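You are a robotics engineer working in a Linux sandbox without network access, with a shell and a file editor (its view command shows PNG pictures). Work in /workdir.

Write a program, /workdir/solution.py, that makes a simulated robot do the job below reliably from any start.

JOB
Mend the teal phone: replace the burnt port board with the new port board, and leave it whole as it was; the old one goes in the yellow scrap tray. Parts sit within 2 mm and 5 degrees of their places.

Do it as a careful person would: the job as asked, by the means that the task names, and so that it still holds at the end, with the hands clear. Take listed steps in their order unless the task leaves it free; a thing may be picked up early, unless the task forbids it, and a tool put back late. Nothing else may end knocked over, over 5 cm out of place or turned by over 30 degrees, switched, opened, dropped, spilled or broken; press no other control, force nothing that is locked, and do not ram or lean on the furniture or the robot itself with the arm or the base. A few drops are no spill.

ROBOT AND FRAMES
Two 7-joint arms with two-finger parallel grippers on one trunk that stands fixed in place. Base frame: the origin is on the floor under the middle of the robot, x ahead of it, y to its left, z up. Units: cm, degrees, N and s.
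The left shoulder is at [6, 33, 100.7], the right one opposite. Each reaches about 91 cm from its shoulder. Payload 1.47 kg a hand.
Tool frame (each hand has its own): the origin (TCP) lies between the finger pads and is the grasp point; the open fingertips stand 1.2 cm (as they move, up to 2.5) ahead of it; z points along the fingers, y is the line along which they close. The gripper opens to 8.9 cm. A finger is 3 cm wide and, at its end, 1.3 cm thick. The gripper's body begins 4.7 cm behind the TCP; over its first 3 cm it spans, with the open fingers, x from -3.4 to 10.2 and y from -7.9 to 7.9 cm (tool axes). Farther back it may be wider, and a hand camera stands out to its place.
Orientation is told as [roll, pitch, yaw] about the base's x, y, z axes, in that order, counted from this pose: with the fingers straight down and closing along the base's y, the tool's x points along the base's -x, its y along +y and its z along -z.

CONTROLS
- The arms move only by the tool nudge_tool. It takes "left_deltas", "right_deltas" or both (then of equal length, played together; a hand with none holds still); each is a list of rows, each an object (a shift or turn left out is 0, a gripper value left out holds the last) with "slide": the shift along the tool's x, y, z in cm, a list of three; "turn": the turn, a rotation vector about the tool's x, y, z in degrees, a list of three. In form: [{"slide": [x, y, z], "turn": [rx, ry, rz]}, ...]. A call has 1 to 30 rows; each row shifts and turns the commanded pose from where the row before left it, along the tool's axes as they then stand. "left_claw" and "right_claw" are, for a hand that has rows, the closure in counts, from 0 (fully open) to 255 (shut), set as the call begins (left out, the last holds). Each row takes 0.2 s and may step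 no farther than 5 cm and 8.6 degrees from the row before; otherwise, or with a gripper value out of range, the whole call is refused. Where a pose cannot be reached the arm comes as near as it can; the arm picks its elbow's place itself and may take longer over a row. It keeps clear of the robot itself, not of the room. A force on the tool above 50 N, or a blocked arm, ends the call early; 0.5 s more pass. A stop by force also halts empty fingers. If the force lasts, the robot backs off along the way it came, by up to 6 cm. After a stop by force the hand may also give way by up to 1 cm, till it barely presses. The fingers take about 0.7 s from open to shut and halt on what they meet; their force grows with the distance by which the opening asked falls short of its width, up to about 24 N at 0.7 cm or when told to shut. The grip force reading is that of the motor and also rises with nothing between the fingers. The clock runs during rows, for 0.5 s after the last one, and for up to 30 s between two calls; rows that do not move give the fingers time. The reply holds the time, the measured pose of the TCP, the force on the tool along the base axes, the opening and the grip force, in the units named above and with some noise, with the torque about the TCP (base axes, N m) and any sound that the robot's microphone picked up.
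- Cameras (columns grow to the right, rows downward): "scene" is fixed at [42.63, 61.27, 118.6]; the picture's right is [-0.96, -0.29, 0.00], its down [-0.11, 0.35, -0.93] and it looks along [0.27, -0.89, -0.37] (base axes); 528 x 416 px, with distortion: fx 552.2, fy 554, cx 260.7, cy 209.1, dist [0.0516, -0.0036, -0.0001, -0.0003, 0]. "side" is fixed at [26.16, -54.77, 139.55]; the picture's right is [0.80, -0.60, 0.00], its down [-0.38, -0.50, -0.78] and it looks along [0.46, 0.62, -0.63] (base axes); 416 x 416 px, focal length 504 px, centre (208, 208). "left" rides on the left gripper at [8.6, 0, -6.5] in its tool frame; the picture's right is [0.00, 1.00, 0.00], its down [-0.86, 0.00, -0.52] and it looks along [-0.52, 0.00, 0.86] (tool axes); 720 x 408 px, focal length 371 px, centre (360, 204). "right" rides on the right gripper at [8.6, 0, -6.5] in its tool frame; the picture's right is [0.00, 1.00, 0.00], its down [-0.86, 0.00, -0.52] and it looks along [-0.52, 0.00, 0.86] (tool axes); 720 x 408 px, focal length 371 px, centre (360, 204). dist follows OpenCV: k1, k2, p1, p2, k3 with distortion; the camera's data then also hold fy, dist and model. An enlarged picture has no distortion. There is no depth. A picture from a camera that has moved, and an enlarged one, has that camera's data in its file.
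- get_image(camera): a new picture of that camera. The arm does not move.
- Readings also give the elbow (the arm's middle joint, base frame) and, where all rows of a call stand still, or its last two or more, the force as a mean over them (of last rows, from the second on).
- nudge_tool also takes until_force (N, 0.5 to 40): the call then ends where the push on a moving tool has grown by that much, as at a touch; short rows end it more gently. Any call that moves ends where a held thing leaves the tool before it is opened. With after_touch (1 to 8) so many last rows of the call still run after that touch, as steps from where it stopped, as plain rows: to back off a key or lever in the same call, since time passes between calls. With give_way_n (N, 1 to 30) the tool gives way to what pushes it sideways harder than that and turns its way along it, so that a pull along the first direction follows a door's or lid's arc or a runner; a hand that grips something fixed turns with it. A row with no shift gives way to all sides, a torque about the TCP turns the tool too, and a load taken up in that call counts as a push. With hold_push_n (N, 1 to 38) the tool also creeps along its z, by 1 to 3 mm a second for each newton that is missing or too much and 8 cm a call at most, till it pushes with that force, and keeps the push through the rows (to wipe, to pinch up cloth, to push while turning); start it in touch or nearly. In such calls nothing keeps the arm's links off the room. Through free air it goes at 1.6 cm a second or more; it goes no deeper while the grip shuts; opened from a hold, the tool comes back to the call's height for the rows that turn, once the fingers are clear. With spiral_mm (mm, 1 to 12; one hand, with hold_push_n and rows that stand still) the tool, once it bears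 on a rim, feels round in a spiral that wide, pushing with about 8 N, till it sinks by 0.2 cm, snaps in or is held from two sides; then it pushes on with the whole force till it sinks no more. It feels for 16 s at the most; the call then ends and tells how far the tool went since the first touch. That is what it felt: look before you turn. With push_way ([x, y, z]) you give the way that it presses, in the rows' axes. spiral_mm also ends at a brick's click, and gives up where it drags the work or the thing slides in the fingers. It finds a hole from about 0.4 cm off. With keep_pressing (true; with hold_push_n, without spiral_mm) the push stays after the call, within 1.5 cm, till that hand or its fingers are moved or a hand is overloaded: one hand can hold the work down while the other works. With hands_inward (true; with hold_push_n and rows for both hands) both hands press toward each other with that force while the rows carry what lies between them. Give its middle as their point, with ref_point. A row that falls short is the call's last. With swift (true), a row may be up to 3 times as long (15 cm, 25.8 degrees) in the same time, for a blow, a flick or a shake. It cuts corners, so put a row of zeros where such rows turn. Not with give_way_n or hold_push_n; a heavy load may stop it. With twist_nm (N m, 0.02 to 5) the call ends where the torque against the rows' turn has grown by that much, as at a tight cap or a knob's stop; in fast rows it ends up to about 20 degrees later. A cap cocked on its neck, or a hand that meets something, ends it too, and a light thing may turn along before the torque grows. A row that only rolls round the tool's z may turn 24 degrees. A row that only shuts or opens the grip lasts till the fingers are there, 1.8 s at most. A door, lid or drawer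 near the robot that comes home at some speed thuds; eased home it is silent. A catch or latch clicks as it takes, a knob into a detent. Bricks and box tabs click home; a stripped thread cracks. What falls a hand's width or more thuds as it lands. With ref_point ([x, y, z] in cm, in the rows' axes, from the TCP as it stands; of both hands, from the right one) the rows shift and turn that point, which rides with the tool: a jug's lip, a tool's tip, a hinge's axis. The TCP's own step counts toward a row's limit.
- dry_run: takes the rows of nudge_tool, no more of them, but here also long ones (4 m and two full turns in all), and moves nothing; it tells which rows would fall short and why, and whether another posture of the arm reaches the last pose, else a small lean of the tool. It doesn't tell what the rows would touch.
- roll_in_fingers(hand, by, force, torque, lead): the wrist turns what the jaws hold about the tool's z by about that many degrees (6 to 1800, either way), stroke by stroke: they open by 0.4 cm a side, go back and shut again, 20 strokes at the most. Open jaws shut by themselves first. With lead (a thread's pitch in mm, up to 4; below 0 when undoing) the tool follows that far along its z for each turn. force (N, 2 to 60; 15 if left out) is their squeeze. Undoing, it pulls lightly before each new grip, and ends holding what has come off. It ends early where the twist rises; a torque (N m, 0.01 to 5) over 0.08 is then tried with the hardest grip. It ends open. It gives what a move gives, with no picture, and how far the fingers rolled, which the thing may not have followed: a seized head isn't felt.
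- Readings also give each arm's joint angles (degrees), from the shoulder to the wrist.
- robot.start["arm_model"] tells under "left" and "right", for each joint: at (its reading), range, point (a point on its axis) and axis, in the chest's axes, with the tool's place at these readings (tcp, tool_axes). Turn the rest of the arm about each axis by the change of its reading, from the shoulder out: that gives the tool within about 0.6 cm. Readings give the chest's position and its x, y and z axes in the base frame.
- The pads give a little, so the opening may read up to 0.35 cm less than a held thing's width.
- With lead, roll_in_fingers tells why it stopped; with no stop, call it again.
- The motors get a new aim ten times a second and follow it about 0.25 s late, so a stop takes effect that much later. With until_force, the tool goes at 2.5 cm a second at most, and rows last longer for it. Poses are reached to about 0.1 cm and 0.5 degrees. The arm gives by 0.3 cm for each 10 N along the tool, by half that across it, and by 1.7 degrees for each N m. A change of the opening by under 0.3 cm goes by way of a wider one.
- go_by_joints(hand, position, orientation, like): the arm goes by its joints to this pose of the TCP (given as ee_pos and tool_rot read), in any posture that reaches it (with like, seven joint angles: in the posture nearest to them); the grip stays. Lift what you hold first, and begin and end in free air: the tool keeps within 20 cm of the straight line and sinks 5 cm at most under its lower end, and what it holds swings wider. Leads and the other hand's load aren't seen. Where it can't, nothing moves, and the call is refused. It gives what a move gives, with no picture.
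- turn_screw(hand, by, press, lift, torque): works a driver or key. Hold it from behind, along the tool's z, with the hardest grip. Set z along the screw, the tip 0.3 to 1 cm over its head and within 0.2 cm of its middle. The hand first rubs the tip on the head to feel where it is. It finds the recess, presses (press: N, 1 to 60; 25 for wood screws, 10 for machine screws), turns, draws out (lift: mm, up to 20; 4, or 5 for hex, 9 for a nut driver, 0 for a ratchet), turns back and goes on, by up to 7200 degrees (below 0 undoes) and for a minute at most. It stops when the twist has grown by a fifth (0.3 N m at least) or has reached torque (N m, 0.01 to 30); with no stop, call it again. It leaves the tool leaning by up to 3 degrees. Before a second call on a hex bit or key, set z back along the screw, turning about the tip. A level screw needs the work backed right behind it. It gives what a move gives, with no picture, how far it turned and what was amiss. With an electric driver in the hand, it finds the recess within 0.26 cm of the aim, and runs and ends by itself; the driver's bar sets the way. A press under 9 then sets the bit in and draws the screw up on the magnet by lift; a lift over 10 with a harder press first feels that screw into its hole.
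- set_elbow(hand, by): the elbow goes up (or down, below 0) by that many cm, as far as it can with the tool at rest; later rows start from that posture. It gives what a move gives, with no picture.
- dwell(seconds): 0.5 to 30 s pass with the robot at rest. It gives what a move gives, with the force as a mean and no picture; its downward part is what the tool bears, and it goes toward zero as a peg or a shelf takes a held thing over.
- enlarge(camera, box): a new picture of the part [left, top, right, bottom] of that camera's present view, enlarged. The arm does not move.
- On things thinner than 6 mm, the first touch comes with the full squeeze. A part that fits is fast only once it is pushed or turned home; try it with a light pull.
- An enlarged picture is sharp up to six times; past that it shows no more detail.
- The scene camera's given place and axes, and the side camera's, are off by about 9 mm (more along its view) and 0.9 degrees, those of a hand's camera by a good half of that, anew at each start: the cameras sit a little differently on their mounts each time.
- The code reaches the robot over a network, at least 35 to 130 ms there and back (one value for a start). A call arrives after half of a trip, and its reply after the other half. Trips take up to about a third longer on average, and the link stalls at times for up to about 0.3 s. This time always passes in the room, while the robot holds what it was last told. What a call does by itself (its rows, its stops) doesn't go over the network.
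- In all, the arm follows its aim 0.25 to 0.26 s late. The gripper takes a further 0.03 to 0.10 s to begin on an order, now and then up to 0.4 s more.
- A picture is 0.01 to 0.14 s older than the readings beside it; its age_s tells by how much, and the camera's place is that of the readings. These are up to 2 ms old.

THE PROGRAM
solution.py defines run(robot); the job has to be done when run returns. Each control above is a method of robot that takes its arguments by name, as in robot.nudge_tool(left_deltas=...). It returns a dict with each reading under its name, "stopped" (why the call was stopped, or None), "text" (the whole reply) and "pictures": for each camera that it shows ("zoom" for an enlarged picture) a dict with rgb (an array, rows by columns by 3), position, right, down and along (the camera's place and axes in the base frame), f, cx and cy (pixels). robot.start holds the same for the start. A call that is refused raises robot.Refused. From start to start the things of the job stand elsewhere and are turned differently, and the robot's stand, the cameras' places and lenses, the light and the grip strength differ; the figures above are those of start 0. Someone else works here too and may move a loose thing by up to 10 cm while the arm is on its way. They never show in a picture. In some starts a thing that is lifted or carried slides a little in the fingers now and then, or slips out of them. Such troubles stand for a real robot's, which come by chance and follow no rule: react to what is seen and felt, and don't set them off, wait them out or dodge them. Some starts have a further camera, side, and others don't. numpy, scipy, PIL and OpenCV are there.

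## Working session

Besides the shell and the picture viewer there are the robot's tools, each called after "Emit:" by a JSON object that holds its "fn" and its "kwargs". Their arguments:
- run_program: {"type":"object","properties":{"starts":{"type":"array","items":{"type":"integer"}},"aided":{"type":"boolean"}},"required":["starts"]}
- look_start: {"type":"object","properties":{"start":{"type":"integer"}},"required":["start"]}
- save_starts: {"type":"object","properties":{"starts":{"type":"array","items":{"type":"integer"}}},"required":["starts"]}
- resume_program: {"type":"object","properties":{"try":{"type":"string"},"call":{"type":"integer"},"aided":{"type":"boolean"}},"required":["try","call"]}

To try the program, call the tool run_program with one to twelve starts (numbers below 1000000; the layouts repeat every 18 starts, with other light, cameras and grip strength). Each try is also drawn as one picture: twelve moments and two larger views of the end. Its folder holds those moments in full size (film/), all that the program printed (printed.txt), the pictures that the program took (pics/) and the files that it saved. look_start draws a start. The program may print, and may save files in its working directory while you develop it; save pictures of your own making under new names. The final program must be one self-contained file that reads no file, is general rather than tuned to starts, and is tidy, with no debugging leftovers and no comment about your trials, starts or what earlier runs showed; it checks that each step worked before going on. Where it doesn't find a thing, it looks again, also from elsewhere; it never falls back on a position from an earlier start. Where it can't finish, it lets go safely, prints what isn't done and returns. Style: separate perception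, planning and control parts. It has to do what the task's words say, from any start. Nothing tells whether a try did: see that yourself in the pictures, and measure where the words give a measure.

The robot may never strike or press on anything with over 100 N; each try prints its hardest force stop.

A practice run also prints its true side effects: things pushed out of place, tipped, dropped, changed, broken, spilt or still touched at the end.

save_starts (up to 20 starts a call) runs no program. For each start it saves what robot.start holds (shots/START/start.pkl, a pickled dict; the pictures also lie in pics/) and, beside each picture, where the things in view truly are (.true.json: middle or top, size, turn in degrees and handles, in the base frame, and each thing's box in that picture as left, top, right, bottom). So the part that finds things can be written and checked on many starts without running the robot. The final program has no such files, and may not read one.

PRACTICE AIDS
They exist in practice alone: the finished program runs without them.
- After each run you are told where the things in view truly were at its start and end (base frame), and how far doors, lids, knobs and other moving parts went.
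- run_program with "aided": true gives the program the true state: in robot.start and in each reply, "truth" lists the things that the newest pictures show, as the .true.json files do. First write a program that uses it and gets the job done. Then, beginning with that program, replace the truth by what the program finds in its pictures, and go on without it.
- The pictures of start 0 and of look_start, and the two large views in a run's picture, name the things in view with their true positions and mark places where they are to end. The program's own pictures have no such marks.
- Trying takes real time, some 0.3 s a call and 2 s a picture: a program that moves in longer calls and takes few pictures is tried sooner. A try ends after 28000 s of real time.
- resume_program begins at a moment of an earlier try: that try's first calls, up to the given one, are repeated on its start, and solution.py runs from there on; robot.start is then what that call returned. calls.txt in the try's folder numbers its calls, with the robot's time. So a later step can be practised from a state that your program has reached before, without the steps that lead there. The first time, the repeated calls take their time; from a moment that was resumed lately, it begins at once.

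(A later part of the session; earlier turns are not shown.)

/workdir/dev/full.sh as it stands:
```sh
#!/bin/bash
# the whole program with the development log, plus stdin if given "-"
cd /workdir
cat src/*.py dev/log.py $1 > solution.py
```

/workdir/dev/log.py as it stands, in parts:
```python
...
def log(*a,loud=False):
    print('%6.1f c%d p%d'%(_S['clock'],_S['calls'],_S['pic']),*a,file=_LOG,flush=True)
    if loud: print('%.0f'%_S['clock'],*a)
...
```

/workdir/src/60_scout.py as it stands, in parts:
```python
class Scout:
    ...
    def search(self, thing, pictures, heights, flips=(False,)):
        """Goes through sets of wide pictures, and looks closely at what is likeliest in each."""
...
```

```bash
cd /workdir; cat src/50_control.py src/60_scout.py src/70_mover.py src/90_job.py
```

```text
# ======================================================================
# Control
# ======================================================================

class Setback(Exception):
    """A step went wrong in a way that a fresh look and another attempt may put right."""


class Unfinished(Exception):
    """The job can't be taken further."""


class Hand:
    """Moves one hand and keeps track of the pose that it was last told to take."""

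    def __init__(self, robot, side):
        self.robot, self.side = robot, side
        self.arm, self.eye = Arm(robot.start, side), Eye()
        self.reply = robot.start
        self.aim = self.pose
        self.held_width = None
        self.snapped = self.stuck = False

    def reading(self, name):
        return self.reply[f"{self.side}_{name}"]

    @property
    def pose(self):
        angles = Rotation.from_euler("xyz", self.reading("tool_rot"), degrees=True)
        return pose(self.reading("ee_pos"), angles.as_matrix() @ FINGERS_DOWN)

    @property
    def opening(self):
        return self.reading("gripper_width")

    def steps(self, start, end, speed):
        """The poses of the rows that lead from start to end, at 0.2 s a row."""
        (yaw0, lean0), (yaw1, lean1) = yaw_and_lean(start), yaw_and_lean(end)
        yaw0, yaw1 = self.arm.wound(yaw0), self.arm.wound(yaw1)
        way = end[:3, 3] - start[:3, 3]
        count = max(1, math.ceil(max(5 * norm(way) / speed, (abs(yaw1 - yaw0) + norm(lean1 - lean0)) / 8.2)))
        return [pose(start[:3, 3] + way * share,
                     tool_rotation(yaw0 + (yaw1 - yaw0) * share, lean0 + (lean1 - lean0) * share))
                for share in np.arange(1, count + 1) / count]

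    def move(self, *targets, speed=20.0, rest=0, opening=None, **options):
        """Goes through the targets; tells whether the move was ended by a touch."""
        path = [self.aim]
        for target in targets:
            path += self.steps(path[-1], target, speed)
        path += [path[-1]] * rest
        if opening is not None:
            options[f"{self.side}_claw"] = round(float(np.interp(opening, OPENINGS, CLAW_COUNTS)))
        return any(self.play(path[first:first + 31], options) for first in range(0, len(path) - 1, 30))

    def play(self, path, options):
        changes = [difference(a, b) for a, b in zip(path, path[1:])]
        rows = [{"slide": change[:3].tolist(), "turn": change[3:].tolist()} for change in changes]
        self.reply = self.robot.nudge_tool(**{f"{self.side}_deltas": rows}, **options)
        text, stopped = self.reply["text"], self.reply["stopped"] or ""
        heard = " ".join(line for line in text.splitlines() if line.startswith("heard"))
        for sound in re.findall("snap|click|pop", heard):
            self.snapped = sound != "pop"
        touched, short = "row's line" in stopped, "out of reach" in text
        if touched or "hold_push_n" in options:
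            way = unit(path[-1][:3, 3] - path[0][:3, 3]) if touched else path[-1][:3, 2]
            base = path[0] if touched else path[-1]
            self.aim = shifted(base, way * (way @ (self.pose[:3, 3] - base[:3, 3])))
        else:
            self.aim = self.pose if stopped or short else path[-1]
        if "left the tool" in stopped or self.held_width and self.opening < self.held_width - 0.25:
            self.held_width = None
            raise Setback("the part slipped out of the fingers")
        if short or stopped and not touched:
            self.stuck = True
            raise Setback(stopped or f"the {self.side} hand fell short")
        return touched

    def go_to(self, station):
        """Goes up, and then by the joints to a pose in free air, in a posture that is good to go on from."""
        (x, y, z, yaw), posture = station
        target = pose((x, self.arm.sign * y, z), tool_rotation(self.arm.sign * yaw))
        if norm(difference(self.pose, target)) < 2:
            return
        if self.aim[2, 3] < z - 9:
            with contextlib.suppress(Setback):
                self.move(shifted(self.aim, (-2, 0, z - 8 - self.aim[2, 3])))
        try:
            self.reply = self.robot.go_by_joints(hand=self.side, position=target[:3, 3].tolist(),
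                                                 orientation=[0, 0, self.arm.sign * yaw], like=list(posture))
        except self.robot.Refused:
            self.move(target)
        self.aim, self.stuck = self.pose, False
        if self.reply["stopped"]:
            raise Setback(self.reply["stopped"])

    def trust_reading(self, share):
        """In free air, moves the tracked aim toward where the hand is measured to be."""
        self.aim = nudged(self.aim, share * difference(self.aim, self.pose))

    def settle(self, target, tolerance):
        """Goes to the target and corrects what is missed sideways, till that is within the tolerance."""
        for _ in range(6):
            if self.move(target, speed=1.5, until_force=4):
                return
            miss = difference(target, self.pose)
            if norm(miss[:2]) < tolerance and abs(miss[2]) < max(tolerance, 0.08) and norm(miss[3:]) < 0.7:
                return
            self.trust_reading(0.55)

    def lift_off(self, *targets):
        """Goes into free air, where the aim can be told from the reading again after a push."""
        self.move(*targets, speed=5, rest=1)
        if abs(self.aim[2, 3] - self.pose[2, 3]) > 0.12:
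            self.trust_reading(1.0)

    def press(self, force):
        self.move(rest=5, hold_push_n=force)

    def feel_round(self, radius):
        """Pushes lightly while going round in a widening spiral and back, so that a part finds its way in."""
        turns = np.linspace(0, 1, 25)[1:]
        spiral = radius * turns * np.exp(6j * np.pi * turns)
        self.move(*(shifted(self.aim, (point.real, point.imag, 0)) for point in spiral), self.aim,
                  rest=2, hold_push_n=3)

    def squeeze(self, width):
        """Grips a thing of that width; small things more gently."""
        self.move(rest=3, opening=width - (0.4 if width < 2 else 0.8))
        if abs(self.opening - width) > 0.22 or self.reading("gripper_force") < 3:
            self.release(width)
            raise Setback("the fingers missed the part")
        self.held_width, self.snapped = self.opening, False

    def release(self, width):
        self.held_width = None
        self.move(rest=3, opening=width + 2 * FINGER_GAP)

    def look(self, point=None, radius=math.inf):
        """A picture, enlarged so that it just holds the radius round the point."""
        if point is not None:
            x, y, depth = apply(inverse(nudged(self.pose @ CAMERA_MOUNT, self.eye.error)), point)
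            lens = self.robot.start["pictures"][self.side]
            size = np.array(lens["rgb"].shape[1::-1])
            share = max(2 * lens["f"] * radius / depth / size[1], 1 / 6)
            if share < 0.9:
                middle = np.array([lens["cx"], lens["cy"]]) + lens["f"] * np.array([x, y]) / depth
                corner = np.clip(middle - size * share / 2, 0, size * (1 - share))
                box = np.r_[corner, corner + size * share].round().astype(int).tolist()
                return self.view(self.robot.enlarge(camera=self.side, box=box)["pictures"]["zoom"])
        return self.view(self.robot.get_image(camera=self.side)["pictures"][self.side])

    def view(self, picture):
        return View(picture, self.pose, self.eye, self.opening)


class Hands:
    """The two hands; one works while the other is parked."""

    def __init__(self, robot):
        self.both = [Hand(robot, side) for side in ("left", "right")]
        self.working = None

    def use(self, arm):
        hand, other = sorted(self.both, key=lambda hand: hand.arm is not arm)
        if hand is not self.working:
            other.go_to(PARKED)
            self.working = hand
            hand.go_to(READY)
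        return hand

    def use_for(self, point, slack):
        """Keeps to the working hand if it holds something or has that much reach left at the point."""
        if self.working and (self.working.held_width or self.working.arm.slack_at(point) > slack):
            return self.working
        return self.use(max((hand.arm for hand in self.both), key=lambda arm: arm.slack_at(point)))


class Scout:
    """Takes the pictures that tell where things are, and keeps the bench up to date."""

    # Distance, yaw, slant and line of sight; they differ widely so that every error of the mount shows.
    CALIBRATION_VIEWS = ((17, 30, 30, (15, 0)), (27, 75, 10, (36, 20)), (15, 105, 40, (40, 0)),
                         (23, 135, 0, (12, -25)), (19, 180, 30, (38, 0)), (28, 210, 20, (15, 25)),
                         (17, 255, 0, (20, 0)), (24, 285, 30, (30, -20)))
    AHEAD = np.array([62.0, 0.0, 75.0])

    def __init__(self, hands):
        self.hands, self.bench = hands, None
        self.known, self.lost = set(), set()

    def view_from(self, point, radius, *station):
        """A list of one picture of the point; an empty one if no such view is within reach."""
        hand, floor = self.hands.working, 3.5 + (self.bench.safe_height() if self.bench else point[2] + 2)
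        tool = viewpoint(hand.arm, point, floor, *station)
        if tool is None:
            return []
        via = [shifted(hand.aim, UP * (floor - hand.aim[2, 3]))] if hand.aim[2, 3] < floor - 0.5 else []
        hand.move(*via, tool, rest=2, opening=None if hand.held_width else WIDE_OPEN)
        return [hand.look(point, radius)]

    def overview(self, point, distance):
        self.hands.use_for(point, slack=-10)
        return [view for side in (-1, 1)
                for view in self.view_from(point + (0, side * distance / 6, 0), math.inf, distance, 180, 0)]

    def survey_mat(self):
        views = self.overview(self.bench.phone[:3, 3] + (5, 0, -PHONE_HEIGHT), 36)
        self.bench.mat.update(views)
        self.known.add(self.bench.mat)
        return views

    def calibrate(self, thing, guess, heights):
        """Learns the working camera's mount from a thing that lies level; gives the thing's place, or None."""
        eye = self.hands.working.eye
        views = self.view_from(thing.centre(guess), thing.radius + 3, 18 + thing.radius, 180, 0)
        rough = identify(thing, views, guess, heights) if views else Fit(guess, 0.0)
        if rough.quality < LIKELY or tilt_of(rough.place) > 12:
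            return None
        for station in self.CALIBRATION_VIEWS:
            views += self.view_from(thing.centre(rough.place), thing.radius + 2, *station)
        found = calibrate_eye(thing, views, levelled(rough.place))
        eye.calibrated = found.quality > LIKELY
        eye.error *= eye.calibrated
        return found.place if eye.calibrated else None

    def prepare_camera(self):
        """Calibrates the working camera if it isn't yet, on the largest part that lies near enough."""
        hand, bench = self.hands.working, self.bench
        for part in (COVER, FRAME, BATTERY, NEW_BOARD):
            if not hand.eye.calibrated and part in bench.places and hand.arm.slack_at(bench.places[part][:3, 3]) > -4:
                self.calibrate(part, bench.places[part], bench.heights(part))

    def examine(self, thing, guess):
        """Looks closely at a guessed place; gives the thing's exact place, or None if it isn't there."""
        centre = thing.centre(guess)
        hand = self.hands.use_for(centre, slack=-8)
        if self.bench is None:
            return self.calibrate(thing, guess, guess[2, 3] + np.array([-2, 0, 2]))
        self.prepare_camera()
        yaw = np.clip(abs(hand.arm.wound(yaw_and_lean(hand.aim)[0])), 70, 260)
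        views = [view for aside, slant in ((-40, 30), (0, 0), (40, 30))
                 for view in self.view_from(centre, thing.radius + 1, 15 + 1.1 * thing.radius, yaw + aside, slant)]
        found = identify(thing, views, guess, self.bench.heights(thing)) if views else Fit(guess, 0.0)
        return found.place if found.quality > LIKELY and self.bench.can_lie(thing, found.place) else None

    def lookouts(self, first):
        """Wide pictures, each set with its middle and reach: of one place, and then of the whole bench."""
        yield self.overview(first, 24), first, 12
        for x, y in itertools.product((3, -10), (0, -24, 24)):
            point = np.r_[self.AHEAD[:2] + (x, y), first[2]]
            yield self.overview(point, 33), point, 22

    def search(self, thing, pictures, heights, flips=(False,)):
        """Goes through sets of wide pictures, and looks closely at what is likeliest in each."""
        for views, centre, reach in pictures:
            candidates = scan(thing, views, centre, reach, heights, flips) if views else []
            for guess, score in candidates[:3]:
                if score > 0.6 * candidates[0].score and (place := self.examine(thing, guess)) is not None:
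                    return place
        raise Unfinished(f"the {thing.name} was not found")

    def locate(self, thing):
        """Brings a thing's place up to date, looking where it was last and then farther off."""
        bench = self.bench
        last = bench.places[thing]
        place = None if thing in self.lost else self.examine(thing, last)
        if place is None:
            flips = (False, True) if thing in self.lost and thing.holds else (False,)
            place = self.search(thing, self.lookouts(np.r_[last[:2, 3], bench.level]), bench.heights(thing), flips)
        bench.note(thing, place)
        self.known.add(thing)
        self.lost.discard(thing)

    def confirm(self, thing):
        """Checks from where the hand is that a thing still lies where it was seen."""
        place = self.bench.places[thing]
        found = fit(thing, place, [self.hands.working.look(thing.centre(place), thing.radius + 0.6)], LYING)
        if found.quality < 0.6 * LIKELY or norm(found.place[:3, 3] - place[:3, 3]) > 0.3 + 0.04 * thing.radius:
            self.known.discard(thing)
            raise Setback(f"the {thing.name} is no longer where it was")

    def find_everything(self):
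        """Finds the phone exactly, and the tray and the new board well enough to keep clear of them."""
        views = [hand.view(hand.robot.start["pictures"][hand.side]) for hand in self.hands.both]
        pictures = itertools.chain([(views, self.AHEAD, 33)], self.lookouts(self.AHEAD))
        self.bench = bench = Bench(levelled(self.search(COVER, pictures, self.AHEAD[2] + np.arange(-11, 12, 2))))
        self.known = set(bench.places)
        views, centre = self.survey_mat(), np.r_[bench.phone[:2, 3], bench.level]
        for thing, height in ((TRAY, bench.level), (NEW_BOARD, bench.level + REST.high[2])):
            likeliest = [place for place, score in scan(thing, views, centre, 34, [height])[:1] if score > 0.15]
            bench.note(thing, likeliest[0] if likeliest else self.search(thing, self.lookouts(centre), [height]))
        return bench


class Mover:
    """Carries out planned moves with the working hand."""

    SNAP_FORCES = (12, 15, 18)

    def __init__(self, hands, scout):
        self.hands, self.scout, self.bench = hands, scout, scout.bench

    @property
    def hand(self):
        return self.hands.working

    def approach(self, part, grip, tool, opening):
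        """Brings the fingers over the part, and checks that it is still there."""
        poses = [overhead(self.bench, part, grip, stop, more=2.5) for stop in by_way_of_upright(tool) + [tool]]
        self.hand.move(*poses, shifted(poses[-1], -2 * UP), rest=1, opening=opening)
        if part not in self.bench.fast:
            self.scout.confirm(part)

    def take(self, part, grip):
        """Grips the part; gives the grip as it has turned out."""
        hand, bench = self.hand, self.bench
        tool = bench.places[part] @ inverse(grip.in_hand)
        bench.failed_grips.append(tool)
        self.approach(part, grip, tool, grip.width + 2 * FINGER_GAP)
        hand.settle(shifted(tool, UP * (part.high[2] + 0.1)), 0.03 * part.radius)
        hand.settle(tool, 0.035 * part.radius)
        if hand.pose[2, 3] > tool[2, 3] + 0.2:
            raise Setback(f"the fingers met something beside the {part.name}")
        hand.squeeze(grip.width)
        bench.failed_grips.pop()
        bench.fast.discard(part)
        off_plan = (inverse(hand.pose) @ bench.places[part] - grip.in_hand)[:3, 3]
        return grip._replace(in_hand=shifted(grip.in_hand, off_plan * (1, 0, 1)))

    def carry(self, part, grip, target):
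        start, end = self.hand.aim, target @ inverse(grip.in_hand)
        first, *others = (overhead(self.bench, part, grip, stop)
                          for stop in [start, *by_way_of_upright(start), *by_way_of_upright(end), end])
        self.hand.move(first, speed=3)
        self.hand.move(*others, speed=14, rest=1)

    def set_down(self, tool):
        if not self.hand.move(shifted(tool, UP * 0.4), speed=2.5, until_force=3):
            self.hand.move(shifted(tool, -UP * 0.3), speed=0.8, until_force=2.5)

    def seat(self, part, tool):
        """Lets the part into its seat and presses it home; tries again if it doesn't snap or sink in."""
        hand = self.hand
        for trial, force in enumerate(self.SNAP_FORCES):
            hand.lift_off(shifted(tool, UP * (part.high[2] + 0.2)))
            hand.settle(shifted(tool, UP * 0.8 * part.high[2]), 0.06)
            hand.move(shifted(tool, UP * 0.15), speed=1.5, until_force=3)
            if part in (NEW_BOARD, BATTERY) or trial:
                hand.feel_round(0.2 + 0.02 * part.radius)
            if part is not NEW_BOARD:
                hand.press(force)
            if hand.snapped or part is NEW_BOARD and hand.pose[2, 3] < tool[2, 3] + 0.08:
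                return

    def transfer(self, part, move):
        hand, bench = self.hand, self.bench
        grip = self.take(part, move.grip)
        try:
            self.carry(part, grip, move.target)
            if isinstance(move.goal, InTray):
                self.scout.confirm(TRAY)
            tool = move.target @ inverse(grip.in_hand)
            if isinstance(move.goal, InSeat):
                self.seat(part, tool)
            else:
                self.set_down(tool)
        except Setback:
            bench.places[part] = flat(*part.centre(hand.pose @ grip.in_hand)[:2], bench.level)
            self.scout.lost.add(part)
            raise
        bench.places[part] = levelled(move.target)
        hand.release(hand.held_width)
        above = overhead(bench, part, grip, hand.aim, more=2)
        hand.lift_off(above, *by_way_of_upright(above))
        if hand.snapped and isinstance(move.goal, InSeat):
            bench.fast.add(part)

    def drag(self, part, move):
        """Slides the part along under the shut fingertips."""
        hand, bench, grip = self.hand, self.bench, move.grip
        start, end = (place @ inverse(grip.in_hand) for place in (levelled(bench.places[part]), move.target))
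        self.approach(part, grip, start, WIDE_OPEN)
        hand.move(shifted(start, UP * 1.5), speed=4, rest=2, opening=0)
        hand.move(shifted(start, -UP * 0.5), speed=1.5, until_force=2)
        way = (end - start)[:3, 3] * (1, 1, 0)
        hand.move(pose(hand.aim[:3, 3] + way, end[:3, :3]), speed=2, rest=1, hold_push_n=3)
        if move.goal:
            hand.feel_round(0.3)
        else:
            self.scout.known.discard(BURNT_BOARD)
        bench.places[part] = move.target
        hand.lift_off(overhead(bench, part, grip, hand.aim, more=2))

    def make(self, part, move):
        self.scout.known -= {part, self.bench.mat}
        self.transfer(part, move) if move.grip.width else self.drag(part, move)

    def back_off(self):
        """Sets down whatever the working hand holds and takes the hand up."""
        hand = self.hand
        if hand.held_width:
            with contextlib.suppress(Setback):
                hand.move(shifted(hand.aim, UP * (self.bench.level - hand.aim[2, 3])), speed=2, until_force=3)
            hand.release(hand.opening)
        with contextlib.suppress(Setback):
            above = shifted(hand.aim, UP * max(self.bench.safe_height() + 5 - hand.aim[2, 3], 1))
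            hand.lift_off(above, *by_way_of_upright(above))
        if hand.stuck:
            hand.go_to(READY)


# ======================================================================
# The job
# ======================================================================

class Repair:
    """Takes the phone apart, swaps its port board and puts it together again."""

    ATTEMPTS, MOVES = 10, 9

    def __init__(self, hands):
        self.hands, self.scout = hands, Scout(hands)
        self.bench = self.scout.find_everything()
        self.mover = Mover(hands, self.scout)

    def advance(self, goal):
        """Looks, and makes the next move toward the goal; tells whether it was seen to be met instead."""
        scout, bench, part = self.scout, self.bench, goal.part
        for thing in goal.things:
            if thing not in scout.known:
                scout.locate(thing)
        if goal.is_met():
            return True
        arms = {hand.arm: 15 * (hand is not self.hands.working) for hand in self.hands.both}
        move = plan_move(bench, arms, goal)
        if bench.mat not in scout.known and not (move and isinstance(move.goal, (InSeat, InTray))):
            scout.survey_mat()
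            move = plan_move(bench, arms, goal)
        if move is None:
            raise Unfinished(f"no way was found to bring the {part.name} {goal.words}")
        if move.arm is not self.hands.working.arm:
            self.hands.use(move.arm)
            scout.prepare_camera()
            if part not in bench.fast:
                scout.known.discard(part)
                return False
        self.mover.make(part, move)
        return False

    def attempt(self, goal):
        """Works toward the goal till it is met or something goes wrong."""
        try:
            return any(self.advance(goal) for _ in range(self.MOVES))
        except Setback as setback:
            print(f"Starting over with the {goal.part.name}: {setback}.")
            self.mover.back_off()
            return False

    def reach(self, goal):
        if not any(self.attempt(goal) for _ in range(self.ATTEMPTS)):
            raise Unfinished(f"the {goal.part.name} could not be brought {goal.words}")

    def fit_board_under_frame(self):
        """The board lies loose till the frame is on, so it is checked again after any mishap with the frame."""
        for _ in range(self.ATTEMPTS):
            self.reach(InSeat(self.bench, NEW_BOARD))
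            if self.attempt(InSeat(self.bench, FRAME)):
                return
            self.reach(Aside(self.bench, FRAME))
            self.scout.known.discard(NEW_BOARD)
        raise Unfinished("the frame could not be put on")

    def run(self):
        for part in (COVER, BATTERY, FRAME):
            self.reach(Aside(self.bench, part))
        self.reach(InTray(self.bench, BURNT_BOARD))
        self.fit_board_under_frame()
        for part in (BATTERY, COVER):
            self.reach(InSeat(self.bench, part))
        self.scout.known -= {TRAY, BURNT_BOARD}
        self.reach(InTray(self.bench, BURNT_BOARD))


def run(robot):
    hands = Hands(robot)
    try:
        Repair(hands).run()
        print("The phone is whole again with its new port board, and the burnt one is in the scrap tray.")
    except (Unfinished, Setback) as reason:
        print(f"The repair is not finished: {reason}.")
    if hands.working:
        with contextlib.suppress(Setback):
            hands.working.go_to(READY)
```

```bash
cd /workdir; cat dev/l.sh dev/sum.sh; cat runs/040_start1/printed.txt | tail -20; grep -n -v '^ *[0-9.]* c[0-9]* p[0-9]*     \.' runs/040_start1/log.txt | tail -40 | cut -c1-220; tail -14 runs/040_start1/log.txt | cut -c1-200
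```

```text
#!/bin/bash
# l.sh run from to [all]
awk -v a=$2 -v b=$3 '$1>=a && $1<=b' /workdir/runs/$1*/log.txt | { [ -z "$4" ] && grep -v '    \. ' || cat; } | sed -E 's/eye \[[^]]*\]//; s/\([0-9.]+s\)//; s/ +/ /g; s/new board //' | cut -c1-175
#!/bin/bash
# short summary of runs
for p in "$@"; do for r in /workdir/runs/$p*; do echo "== $(basename $r): $(grep -E '^.{12,22} +\. .*heard' $r/log.txt | sed 's/.*heard: //' | tr '\n' ' ')"; grep -E 'SETBACK|DONE.*InSeat|END' $r/log.txt | sed -E 's/ c[0-9]+ p[0-9]+//; s/advance DONE //; s/InSeat //; s/\([0-9.]+s\)//; s/ +/ /g' | cut -c1-130; done; done
on rest ok 51s pic 1
in tray ok 56s pic 11
tilted ok 51s pic 21
tilted2 FAILED at 445 the fingers missed the part
1:   0.0 c139 p0 SCENARIO on rest ((53.8, -13),) {'spin': 50}
3: 236.7 c141 p1 fit new board q0.83 [-0.04 -0.01  0.15] (0.0s)
14: 252.9 c153 p3 scan new board 6 0.39 [ 55.18 -13.    74.21] y-60.0 t0.0 | 0.36 [ 59.33 -27.05  75.84] y90.0 t180.0 | 0.35 [ 49.65 -27.05  75.84] y90.0 t180.0 (2.2s)
18: 263.7 c159 p6 identify new board q0.88 [ 55.19 -12.96  74.65] y-67.6 t11.4 eye [0.357, 0.026, 0.016, -0.254, -0.398, 0.263] TRUE [55.2, -13.0, 74.8] y-67 t11 (0.1s)
19: 263.7 c159 p6 plan_move new board InSeat InSeat left w1.6 cost 17 tool [ 56.65 -12.67  77.16] yaw 203 lean [5. 5.] -> [58.   10.98 76.36] y-90.0 t0.0 (0.4s)
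21: 266.4 c161 p7 fit new board q0.74 [-0.    0.02  0.12] (0.0s)
34: 288.0 c173 p7 feel_round [59.11 10.99 79.09] F [-0.8, 0.6, 2.7] (0.0s)
35: 288.0 c173 p7 seat new board clicked False miss [0.   0.02 0.03] (0.0s)
41: 299.8 c181 p10 identify new board q0.84 [57.98 11.   76.34] y-89.9 t0.0 eye [0.357, 0.026, 0.016, -0.254, -0.398, 0.263] TRUE [58.0, 11.0, 76.6] y-90 t0 (0.1s)
42: 299.8 c181 p10 advance DONE new board InSeat [-0.01 -0.01 -0.02  0.    0.    0.08] (0.2s)
43: 299.8 c181 p10 SCENARIO in tray ((61.5, -7),) {'spin': -60}
45: 302.7 c183 p11 fit new board q0.82 [-0.01 -0.05  0.05] (0.0s)
57: 319.6 c196 p13 scan new board 4 0.41 [61.5  -7.   74.21] y-150.0 t0.0 | 0.22 [59.2   1.98 75.84] y0.0 t180.0 | 0.12 [62.42 -9.07 74.21] y15.0 t0.0 (2.2s)
61: 330.9 c202 p16 identify new board q0.88 [61.5  -6.98 74.75] y-150.9 t4.1 eye [0.357, 0.026, 0.016, -0.254, -0.398, 0.263] TRUE [61.5, -7.0, 74.9] y-151 t4 (0.1s)
62: 330.9 c202 p16 plan_move new board InSeat InSeat left w1.6 cost 9 tool [61.32 -6.98 77.47] yaw 119 lean [-7. -8.] -> [58.   10.98 76.36] y-90.0 t0.0 (0.8s)
64: 336.0 c204 p17 fit new board q0.84 [-0.04 -0.02 -0.21] (0.0s)
79: 358.9 c218 p17 feel_round [58.09 11.03 79.1 ] F [-0.7, 0.2, 0.0] (0.0s)
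80: 358.9 c218 p17 seat new board clicked False miss [0.02 0.04 0.06] (0.0s)
86: 370.6 c226 p20 identify new board q0.86 [58.02 10.99 76.37] y-90.1 t0.0 eye [0.357, 0.026, 0.016, -0.254, -0.398, 0.263] TRUE [58.0, 11.0, 76.6] y-90 t0 (0.1s)
87: 370.6 c226 p20 advance DONE new board InSeat [-0.01  0.03  0.01 -0.    0.   -0.09] (0.2s)
88: 370.6 c226 p20 SCENARIO tilted ((52, 16),) {'lean': (0, -38, 0), 'more': 2}
90: 373.4 c228 p21 fit new board q0.84 [-0.03 -0.08 -0.02] (0.0s)
101: 387.2 c240 p23 scan new board 3 0.45 [53.84 16.23 74.21] y-90.0 t0.0 | 0.21 [58.91  1.95 76.79] y0.0 t180.0 | 0.19 [51.54 16.23 74.64] y90.0 t180.0 (2.1s)
105: 398.3 c246 p26 identify new board q0.86 [53.9  16.24 74.23] y-90.4 t0.0 eye [0.357, 0.026, 0.016, -0.254, -0.398, 0.263] TRUE [53.9, 16.2, 74.4] y-90 t0 (0.1s)
106: 398.3 c246 p26 plan_move new board InSeat InSeat left w1.6 cost 16 tool [52.87 16.25 76.96] yaw 180 lean [0. 7.] -> [58.   10.98 76.36] y-90.0 t0.0 (0.2s)
108: 401.3 c248 p27 fit new board q0.85 [ 0.04 -0.01  0.05] (0.0s)
123: 423.4 c262 p27 feel_round [56.92 10.98 79.1 ] F [1.3, -0.1, 2.2] (0.0s)
124: 423.4 c262 p27 seat new board clicked False miss [-0.09 -0.    0.02] (0.0s)
130: 434.9 c270 p30 identify new board q0.84 [57.95 10.99 76.41] y-90.2 t0.0 eye [0.357, 0.026, 0.016, -0.254, -0.398, 0.263] TRUE [58.0, 11.0, 76.6] y-90 t0 (0.1s)
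131: 434.9 c270 p30 advance DONE new board InSeat [-0.01 -0.05  0.05  0.    0.   -0.2 ] (0.2s)
132: 434.9 c270 p30 SCENARIO tilted2 ((52, 14),) {'lean': (35, 0, 0), 'more': 3}
134: 437.8 c272 p31 fit new board q0.77 [-0.04  0.01  0.09] (0.0s)
140: 444.7 c277 p31 END
 428.9 c265 p27     . l 9 [57.4, 11.55, 86.26] [0.0, -8.1, 135.0] F [0.5, 0.1, 0.4] w 8.85 0.1 
 431.9 c267 p28     . l 11 [52.37, 10.87, 84.55] [0.1, 21.6, 179.9] F [-0.1, 0.1, -0.4] w 8.85 0.1 
 434.9 c269 p29     . l 11 [57.4, 10.37, 86.24] [-0.2, -8.0, -134.9] F [0.0, 0.4, 0.7] w 8.85 0.0 
 434.9 c270 p30 identify new board q0.84 [57.95 10.99 76.41] y-90.2 t0.0 eye [0.357, 0.026, 0.016, -0.254, -0.398, 0.263] TRUE [58.0, 11.0, 76.6] y-90 t0 (0.1s)
 434.9 c270 p30 advance DONE new board InSeat [-0.01 -0.05  0.05  0.    0.   -0.2 ] (0.2s)
 434.9 c270 p30 SCENARIO tilted2 ((52, 14),) {'lean': (35, 0, 0), 'more': 3}
 437.8 c271 p30     . l 9 [57.94, 10.99, 80.35] [0.0, -0.2, 180.0] F [0.3, 0.4, -0.2] w 2.63 0.1 
 437.8 c272 p31 fit new board q0.77 [-0.04  0.01  0.09] (0.0s)
 439.4 c273 p31     . l 4 [57.89, 10.99, 79.42] [0.1, -0.1, 180.0] F [0.1, -0.5, 0.1] w 2.63 0.1 
 440.3 c274 p31     . l 1 [57.89, 11.0, 79.44] [0.0, -0.1, 180.0] F [-0.2, -0.5, -0.5] w 2.63 0.0 
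 441.4 c275 p31     . l 2 [57.91, 11.01, 78.97] [0.0, -0.2, 180.0] F [0.9, 0.0, -0.8] w 2.63 0.0 
 442.8 c276 p31     . l 3 [57.94, 10.94, 79.25] [0.1, 0.0, 179.4] F [-0.9, 0.1, 5.0] w 1.34 3.0 
 444.7 c277 p31     . l 3 [57.93, 10.93, 79.28] [0.1, -0.1, 179.5] F [-0.8, -0.6, 0.0] w 2.67 0.1 
 444.7 c277 p31 END
```

```bash
cd /workdir; python3 - <<'E'
import re,glob
for f in sorted(glob.glob('runs/03[3-9]*/log.txt')+glob.glob('runs/04*/log.txt')):
    L=[l for l in open(f) if '    . ' in l]
    P=[]
    for l in L:
        m=re.search(r'\. (\w) (\d+) \[(.*?)\] \[(.*?)\] F \[(.*?)\] w ([\d.]+) ([\d.-]+)',l)
        P.append((l.split()[0],m[1],eval(m[3]),eval(m[4]),eval(m[5]),float(m[6]),float(m[7])))
    for a,b in zip(P,P[1:]):
        if 2.5<a[5]<2.8 and 0.5<b[5]<1.9: print(f.split('/')[1],b[0],b[1],a[2],b[2],a[3][:2],'F',a[4][2],b[4],b[5],b[6])
E
```

```text
035_start13 199.7 r (67.78, 15.97, 79.26) (67.76, 15.97, 79.27) (-0.1, 35.0) F 1.0 (-0.3, -0.6, 3.0) 1.61 13.5
035_start13 252.9 r (70.33, -13.13, 78.04) (70.32, -13.13, 78.03) (0.0, 0.1) F 0.3 (0.7, 0.5, -0.1) 1.6 13.9
035_start13 300.3 l (60.91, 8.13, 76.72) (60.89, 8.12, 76.73) (0.3, 0.0) F 1.4 (0.9, -0.4, 0.3) 1.62 13.9
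035_start14 152.4 r (57.98, 1.02, 79.02) (57.99, 0.98, 79.06) (-0.2, 0.1) F -0.3 (-0.3, -0.8, 1.5) 1.6 14.1
035_start14 190.8 r (58.99, -26.93, 77.98) (59.01, -26.89, 77.96) (0.0, -0.1) F -0.8 (1.0, -0.8, -0.4) 1.6 13.4
035_start20 194.6 r (52.96, 10.97, 78.96) (52.95, 10.97, 78.96) (0.0, 0.2) F -0.5 (0.9, -0.1, -0.1) 1.6 10.2
035_start20 233.0 r (52.68, -10.59, 78.03) (52.68, -10.59, 78.03) (-0.2, 0.1) F 0.1 (-0.3, 0.2, -0.7) 1.59 9.7
035_start8 201.9 r (57.98, 6.01, 78.92) (57.99, 5.99, 78.93) (0.1, -0.2) F -0.5 (0.4, 0.0, 0.5) 1.64 13.3
035_start8 241.4 r (52.79, -11.1, 78.01) (52.78, -11.1, 78.02) (-0.2, -0.2) F 0.5 (0.0, -0.3, -0.3) 1.62 13.9
036_start1 169.8 l (57.98, 11.01, 79.04) (58.05, 10.98, 79.15) (-0.3, 7.1) F 0.7 (1.1, -2.9, 1.7) 1.59 9.7
036_start1 210.5 l (53.34, -13.3, 78.02) (53.31, -13.34, 78.06) (0.0, 0.4) F 0.3 (0.7, -0.3, 0.5) 1.58 8.5
036_start17 156.9 l (63.07, 15.96, 78.86) (63.17, 15.86, 79.28) (-0.1, 0.4) F -0.4 (0.6, -0.3, 5.1) 1.25 3.2
036_start17 175.2 l (63.11, 15.98, 79.11) (63.11, 15.98, 79.12) (0.0, 7.2) F -0.3 (-0.6, 0.9, -0.3) 1.61 13.3
036_start17 208.5 l (60.74, -6.68, 78.1) (60.68, -6.75, 78.13) (-0.2, -7.0) F -0.3 (0.5, -0.6, 0.2) 1.57 13.9
036_start7 152.0 r (57.98, 0.99, 78.89) (57.99, 0.97, 78.91) (-0.1, 0.0) F 0.7 (0.7, -0.2, 0.3) 1.6 13.2
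036_start7 192.1 r (65.52, -31.31, 77.91) (65.57, -31.34, 77.92) (-0.1, 0.1) F 0.2 (0.2, 0.4, 0.0) 1.59 13.6
036_start9 158.5 r (63.03, 6.0, 79.07) (63.0, 6.0, 79.07) (-0.4, 7.2) F 0.2 (-0.4, 0.6, -0.4) 1.59 9.5
036_start9 201.4 r (70.36, -5.29, 78.08) (70.34, -5.29, 78.05) (0.2, -0.1) F 0.1 (-0.2, 0.1, 0.4) 1.58 9.7
037_start1 242.0 l (58.01, 10.97, 78.93) (58.01, 10.97, 78.94) (-0.2, -0.1) F 0.4 (-0.3, -0.5, -0.2) 1.62 9.0
037_start1 271.3 l (58.37, 4.25, 79.09) (58.37, 4.25, 79.09) (4.6, -2.1) F 0.7 (0.7, -0.2, 0.2) 1.64 8.9
037_start1 323.5 l (58.01, 11.02, 78.99) (58.01, 11.01, 78.98) (0.0, -0.1) F 0.3 (0.2, -0.3, 0.0) 1.6 9.2
037_start1 353.4 l (58.55, 10.48, 79.25) (58.61, 10.4, 79.27) (1.8, 10.1) F 0.1 (-0.5, 0.2, 0.3) 1.58 7.7
037_start1 388.1 l (58.04, 11.01, 78.92) (58.01, 10.98, 78.92) (0.1, -0.1) F 0.2 (-0.5, 0.3, -0.2) 1.64 10.2
038_start1 242.8 l (58.06, 10.98, 78.87) (58.03, 10.93, 78.87) (-0.1, 0.1) F 0.5 (0.0, 0.1, 0.2) 1.58 9.4
038_start1 270.9 l (51.76, 3.37, 76.9) (51.81, 3.35, 76.92) (0.2, -7.0) F -0.3 (1.1, 0.3, 3.3) 1.6 8.9
038_start1 302.9 l (57.96, 10.98, 78.91) (58.0, 10.96, 78.98) (-0.1, -0.1) F -0.3 (1.6, -0.6, 1.8) 1.6 8.7
038_start1 840.2 r (51.08, 2.07, 76.77) (51.07, 2.08, 76.78) (0.0, -0.1) F -0.2 (-0.7, -0.3, 0.6) 1.6 8.5
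038_start1 873.3 r (58.01, 10.96, 78.86) (58.01, 10.96, 78.87) (0.2, 0.0) F -0.2 (-0.3, 0.1, -0.1) 1.61 9.0
038_start1 906.0 r (57.65, -2.23, 78.77) (57.65, -2.23, 78.79) (-3.0, -2.8) F 0.7 (0.9, -0.7, 0.1) 1.61 8.6
038_start1 944.4 r (58.02, 11.0, 78.9) (58.01, 11.01, 78.92) (-0.2, 0.1) F 0.7 (-0.5, 0.4, 1.0) 1.61 10.7
039_start1 242.5 l (58.03, 10.99, 78.85) (58.02, 10.98, 78.87) (0.0, 0.2) F 0.8 (-1.0, 0.3, 0.5) 1.58 8.7
039_start1 348.6 r (53.7, -12.84, 77.92) (53.69, -12.84, 77.92) (0.0, 0.0) F 0.9 (-0.5, 0.8, 0.4) 1.62 10.3
039_start1 387.2 r (58.04, 10.89, 78.9) (58.01, 10.94, 78.89) (0.0, 0.1) F -0.1 (0.0, 1.3, 0.5) 1.62 10.5
040_start1 241.7 l (58.03, 11.03, 78.91) (57.99, 11.0, 78.91) (0.1, 0.2) F 0.8 (-2.0, -1.3, 0.4) 1.59 8.4
040_start1 271.9 l (56.62, -12.65, 77.11) (56.71, -12.6, 77.13) (-6.2, -2.3) F -0.3 (-0.1, -0.4, -0.9) 1.6 8.7
040_start1 308.6 l (57.98, 11.02, 78.97) (57.97, 11.01, 78.98) (0.1, -0.2) F 0.2 (-0.3, -0.6, 0.5) 1.59 9.2
040_start1 343.9 l (61.31, -7.03, 77.43) (61.31, -7.03, 77.43) (-3.4, 9.4) F -0.8 (-0.7, -1.3, 0.0) 1.56 10.6
040_start1 378.4 l (58.02, 11.05, 78.99) (58.03, 11.0, 78.99) (-0.2, -0.1) F 0.3 (-0.6, -0.6, -0.4) 1.59 8.7
040_start1 410.3 l (52.89, 16.24, 76.9) (52.9, 16.23, 76.95) (-0.1, -6.6) F -0.6 (0.3, 0.1, 1.2) 1.63 8.4
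040_start1 442.8 l (57.91, 11.01, 78.97) (57.94, 10.94, 79.25) (0.0, -0.2) F -0.8 (-0.9, 0.1, 5.0) 1.34 3.0
```

```bash
cd /workdir; dev/full.sh; python3 -c "import ast;ast.parse(open('solution.py').read())"
```

```text
(no output)
```

Emit:
{"fn": "run_program", "kwargs": {"starts": [18,23,30,33,34,24]}}

```text
start 18: the program ran to its end; ended at 324 s after 205 calls; force stops 0; side effects: none; picture: runs/041_start18/film.png
truly, at the start (base frame, cm): new port board middle [69.6, -25.7, 75.6], turned 27.0 degrees; teal back cover middle [63.0, -4.0, 76.8], turned -90.0 degrees; burnt port board middle [63.0, 1.0, 76.6], turned -90.0 degrees; scrap top [72.3, 1.7, 74.6], turned -2.0 degrees; board rest middle [69.6, -25.7, 74.8], turned -63.0 degrees; orange phone middle [59.0, -46.0, 74.6], turned -86.0 degrees; yellow scrap tray middle [72.3, 1.7, 75.1], turned -2.0 degrees; new phone screen middle [74.0, -47.0, 75.6], turned 90.0 degrees; screen rest middle [74.0, -47.0, 74.8], turned -90.0 degrees
truly, at the end (base frame, cm): new port board middle [63.0, 1.0, 76.6], turned -90.0 degrees; teal back cover middle [63.0, -4.0, 76.8], turned -90.0 degrees; burnt port board middle [70.8, 1.8, 74.8], turned -92.0 degrees; scrap top [72.3, 1.7, 74.6], turned -2.0 degrees; board rest middle [69.6, -25.7, 74.8], turned -63.0 degrees; orange phone middle [59.0, -46.0, 74.6], turned -86.0 degrees; yellow scrap tray middle [72.3, 1.7, 75.1], turned -2.0 degrees; new phone screen middle [74.0, -47.0, 75.6], turned 90.0 degrees; screen rest middle [74.0, -47.0, 74.8], turned -90.0 degrees
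The phone is whole again with its new port board, and the burnt one is in the scrap tray.
324 END real 351 cpu 16

start 23: the program ran to its end; ended at 350 s after 222 calls; force stops 0; side effects: none; picture: runs/041_start23/film.png
truly, at the start (base frame, cm): new port board middle [62.2, -13.7, 75.6], turned 25.0 degrees; teal back cover middle [68.0, 6.0, 76.8], turned -90.0 degrees; scrap top [72.7, -10.1, 74.6], turned 97.0 degrees; board rest middle [62.2, -13.7, 74.8], turned -65.0 degrees; orange phone middle [64.0, -36.0, 74.6], turned -86.0 degrees; yellow scrap tray middle [72.7, -10.1, 75.1], turned 97.0 degrees
truly, at the end (base frame, cm): new port board middle [68.0, 11.0, 76.6], turned -90.0 degrees; teal back cover middle [68.0, 6.0, 76.8], turned -89.0 degrees; burnt port board middle [72.7, -10.0, 74.8], turned -129.0 degrees; scrap top [72.7, -10.1, 74.6], turned 97.0 degrees; orange phone middle [64.0, -36.0, 74.6], turned -86.0 degrees; board rest middle [62.2, -13.7, 74.8], turned -65.0 degrees; yellow scrap tray middle [72.7, -10.1, 75.1], turned 97.0 degrees
The phone is whole again with its new port board, and the burnt one is in the scrap tray.
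350 END real 355 cpu 17

start 30: the program ran to its end; ended at 407 s after 241 calls; force stops 0; side effects: none; picture: runs/041_start30/film.png
truly, at the start (base frame, cm): new port board middle [50.4, -12.7, 75.6], turned -1.0 degrees; teal back cover middle [58.0, 1.0, 76.8], turned -90.0 degrees; scrap top [64.1, -18.0, 74.6], turned -8.0 degrees; board rest middle [50.4, -12.7, 74.8], turned -91.0 degrees; yellow scrap tray middle [64.1, -18.0, 75.1], turned -8.0 degrees; orange phone middle [54.0, -41.0, 74.6], turned -86.0 degrees; new phone screen middle [69.0, -42.0, 75.6], turned 90.0 degrees; screen rest middle [69.0, -42.0, 74.8], turned -90.0 degrees
truly, at the end (base frame, cm): new port board middle [58.0, 6.0, 76.6], turned -90.0 degrees; grey speaker frame middle [58.0, 1.0, 76.7], turned -90.0 degrees; orange phone battery middle [58.0, 1.4, 76.8], turned -90.0 degrees; teal back cover middle [58.0, 1.0, 76.8], turned -90.0 degrees; burnt port board middle [64.0, -17.9, 74.8], turned -98.0 degrees; scrap top [64.2, -17.9, 74.6], turned -8.0 degrees; orange phone middle [54.0, -41.0, 74.6], turned -86.0 degrees; screen press middle [57.5, -61.0, 76.5], turned -90.0 degrees; board rest middle [50.4, -12.7, 74.8], turned -91.0 degrees; phone leaflet middle [89.3, 4.0, 87.3], turned -90.0 degrees; new phone screen middle [69.0, -42.0, 75.6], turned 90.0 degrees
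The phone is whole again with its new port board, and the burnt one is in the scrap tray.
407 END real 397 cpu 18

start 33: the program ran to its end; ended at 411 s after 247 calls; force stops 0; side effects: none; picture: runs/041_start33/film.png
truly, at the start (base frame, cm): new port board middle [55.6, -3.9, 75.6], turned -27.0 degrees; teal back cover middle [58.0, 11.0, 76.8], turned -90.0 degrees; scrap top [70.5, -8.0, 74.6], turned -90.0 degrees; board rest middle [55.6, -3.9, 74.8], turned -117.0 degrees; yellow scrap tray middle [70.5, -8.0, 75.1], turned -90.0 degrees; orange phone middle [54.0, -31.0, 74.6], turned -86.0 degrees; new phone screen middle [69.0, -32.0, 75.6], turned 90.0 degrees; screen rest middle [69.0, -32.0, 74.8], turned -90.0 degrees
truly, at the end (base frame, cm): new port board middle [58.0, 15.9, 76.6], turned -90.0 degrees; grey speaker frame middle [58.0, 11.0, 76.7], turned -90.0 degrees; orange phone battery middle [58.0, 11.4, 76.8], turned -89.0 degrees; teal back cover middle [58.0, 11.0, 76.8], turned -90.0 degrees; burnt port board middle [70.6, -8.0, 74.8], turned -90.0 degrees; scrap top [70.5, -8.0, 74.6], turned -90.0 degrees; board rest middle [55.6, -3.9, 74.8], turned -117.0 degrees; orange phone middle [54.0, -31.0, 74.6], turned -86.0 degrees; screen press middle [57.5, -51.0, 76.5], turned -90.0 degrees; phone leaflet middle [89.3, 10.3, 87.3], turned -91.0 degrees; yellow scrap tray middle [70.5, -8.0, 75.1], turned -90.0 degrees
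The phone is whole again with its new port board, and the burnt one is in the scrap tray.
411 END real 406 cpu 18

start 34: the program ran to its end; ended at 401 s after 238 calls; force stops 0; side effects: none; picture: runs/041_start34/film.png
truly, at the start (base frame, cm): new port board middle [60.9, -20.7, 75.6], turned 12.0 degrees; teal back cover middle [63.0, 1.0, 76.8], turned -90.0 degrees; scrap top [75.5, -18.0, 74.6], turned -90.0 degrees; board rest middle [60.9, -20.7, 74.8], turned -78.0 degrees; orange phone middle [59.0, -41.0, 74.6], turned -86.0 degrees; yellow scrap tray middle [75.5, -18.0, 75.1], turned -90.0 degrees; new phone screen middle [74.0, -42.0, 75.6], turned 90.0 degrees
truly, at the end (base frame, cm): new port board middle [63.0, 5.9, 76.6], turned -90.0 degrees; grey speaker frame middle [63.0, 1.0, 76.7], turned -90.0 degrees; orange phone battery middle [63.0, 1.4, 76.8], turned -89.0 degrees; teal back cover middle [63.0, 1.0, 76.8], turned -90.0 degrees; burnt port board middle [75.5, -18.1, 74.8], turned -90.0 degrees; scrap top [75.5, -18.0, 74.6], turned -90.0 degrees; board rest middle [60.9, -20.7, 74.8], turned -78.0 degrees; orange phone middle [59.0, -41.0, 74.6], turned -86.0 degrees; yellow scrap tray middle [75.5, -18.0, 75.1], turned -90.0 degrees; new phone screen middle [74.0, -42.0, 75.6], turned 90.0 degrees; screen rest middle [74.0, -42.0, 74.8], turned -90.0 degrees
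The phone is whole again with its new port board, and the burnt one is in the scrap tray.
401 END real 379 cpu 19

start 24: the program ran to its end; ended at 597 s after 376 calls; force stops 0; side effects: none; picture: runs/041_start24/film.png
truly, at the start (base frame, cm): new port board middle [61.0, -20.5, 75.6], turned 23.0 degrees; teal back cover middle [68.0, 1.0, 76.8], turned -90.0 degrees; scrap top [74.6, -12.2, 74.6], turned -158.0 degrees; board rest middle [61.0, -20.5, 74.8], turned -67.0 degrees; orange phone middle [64.0, -41.0, 74.6], turned -86.0 degrees; new phone screen middle [79.0, -42.0, 75.6], turned 90.0 degrees; yellow scrap tray middle [74.6, -12.2, 75.1], turned -158.0 degrees; screen rest middle [79.0, -42.0, 74.8], turned -90.0 degrees; screen press middle [67.5, -61.0, 76.5], turned -90.0 degrees
truly, at the end (base frame, cm): new port board middle [68.0, 5.9, 76.6], turned -90.0 degrees; grey speaker frame middle [62.4, -5.9, 75.0], turned -80.0 degrees; orange phone battery middle [60.9, 3.1, 74.5], turned 180.0 degrees; teal back cover middle [68.1, 19.9, 74.6], turned -90.0 degrees; burnt port board middle [74.5, -12.1, 74.8], turned -68.0 degrees; scrap top [74.6, -12.2, 74.6], turned -158.0 degrees; orange phone middle [64.0, -41.0, 74.6], turned -86.0 degrees; board rest middle [61.0, -20.5, 74.8], turned -67.0 degrees
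293 SETBACK in advance the fingers missed the part
Starting over with the frame: the fingers missed the part.
325 SETBACK in advance the part slipped out of the fingers
Starting over with the frame: the part slipped out of the fingers.
The repair is not finished: no way was found to bring the frame onto the mat.
597 END real 587 cpu 52
```

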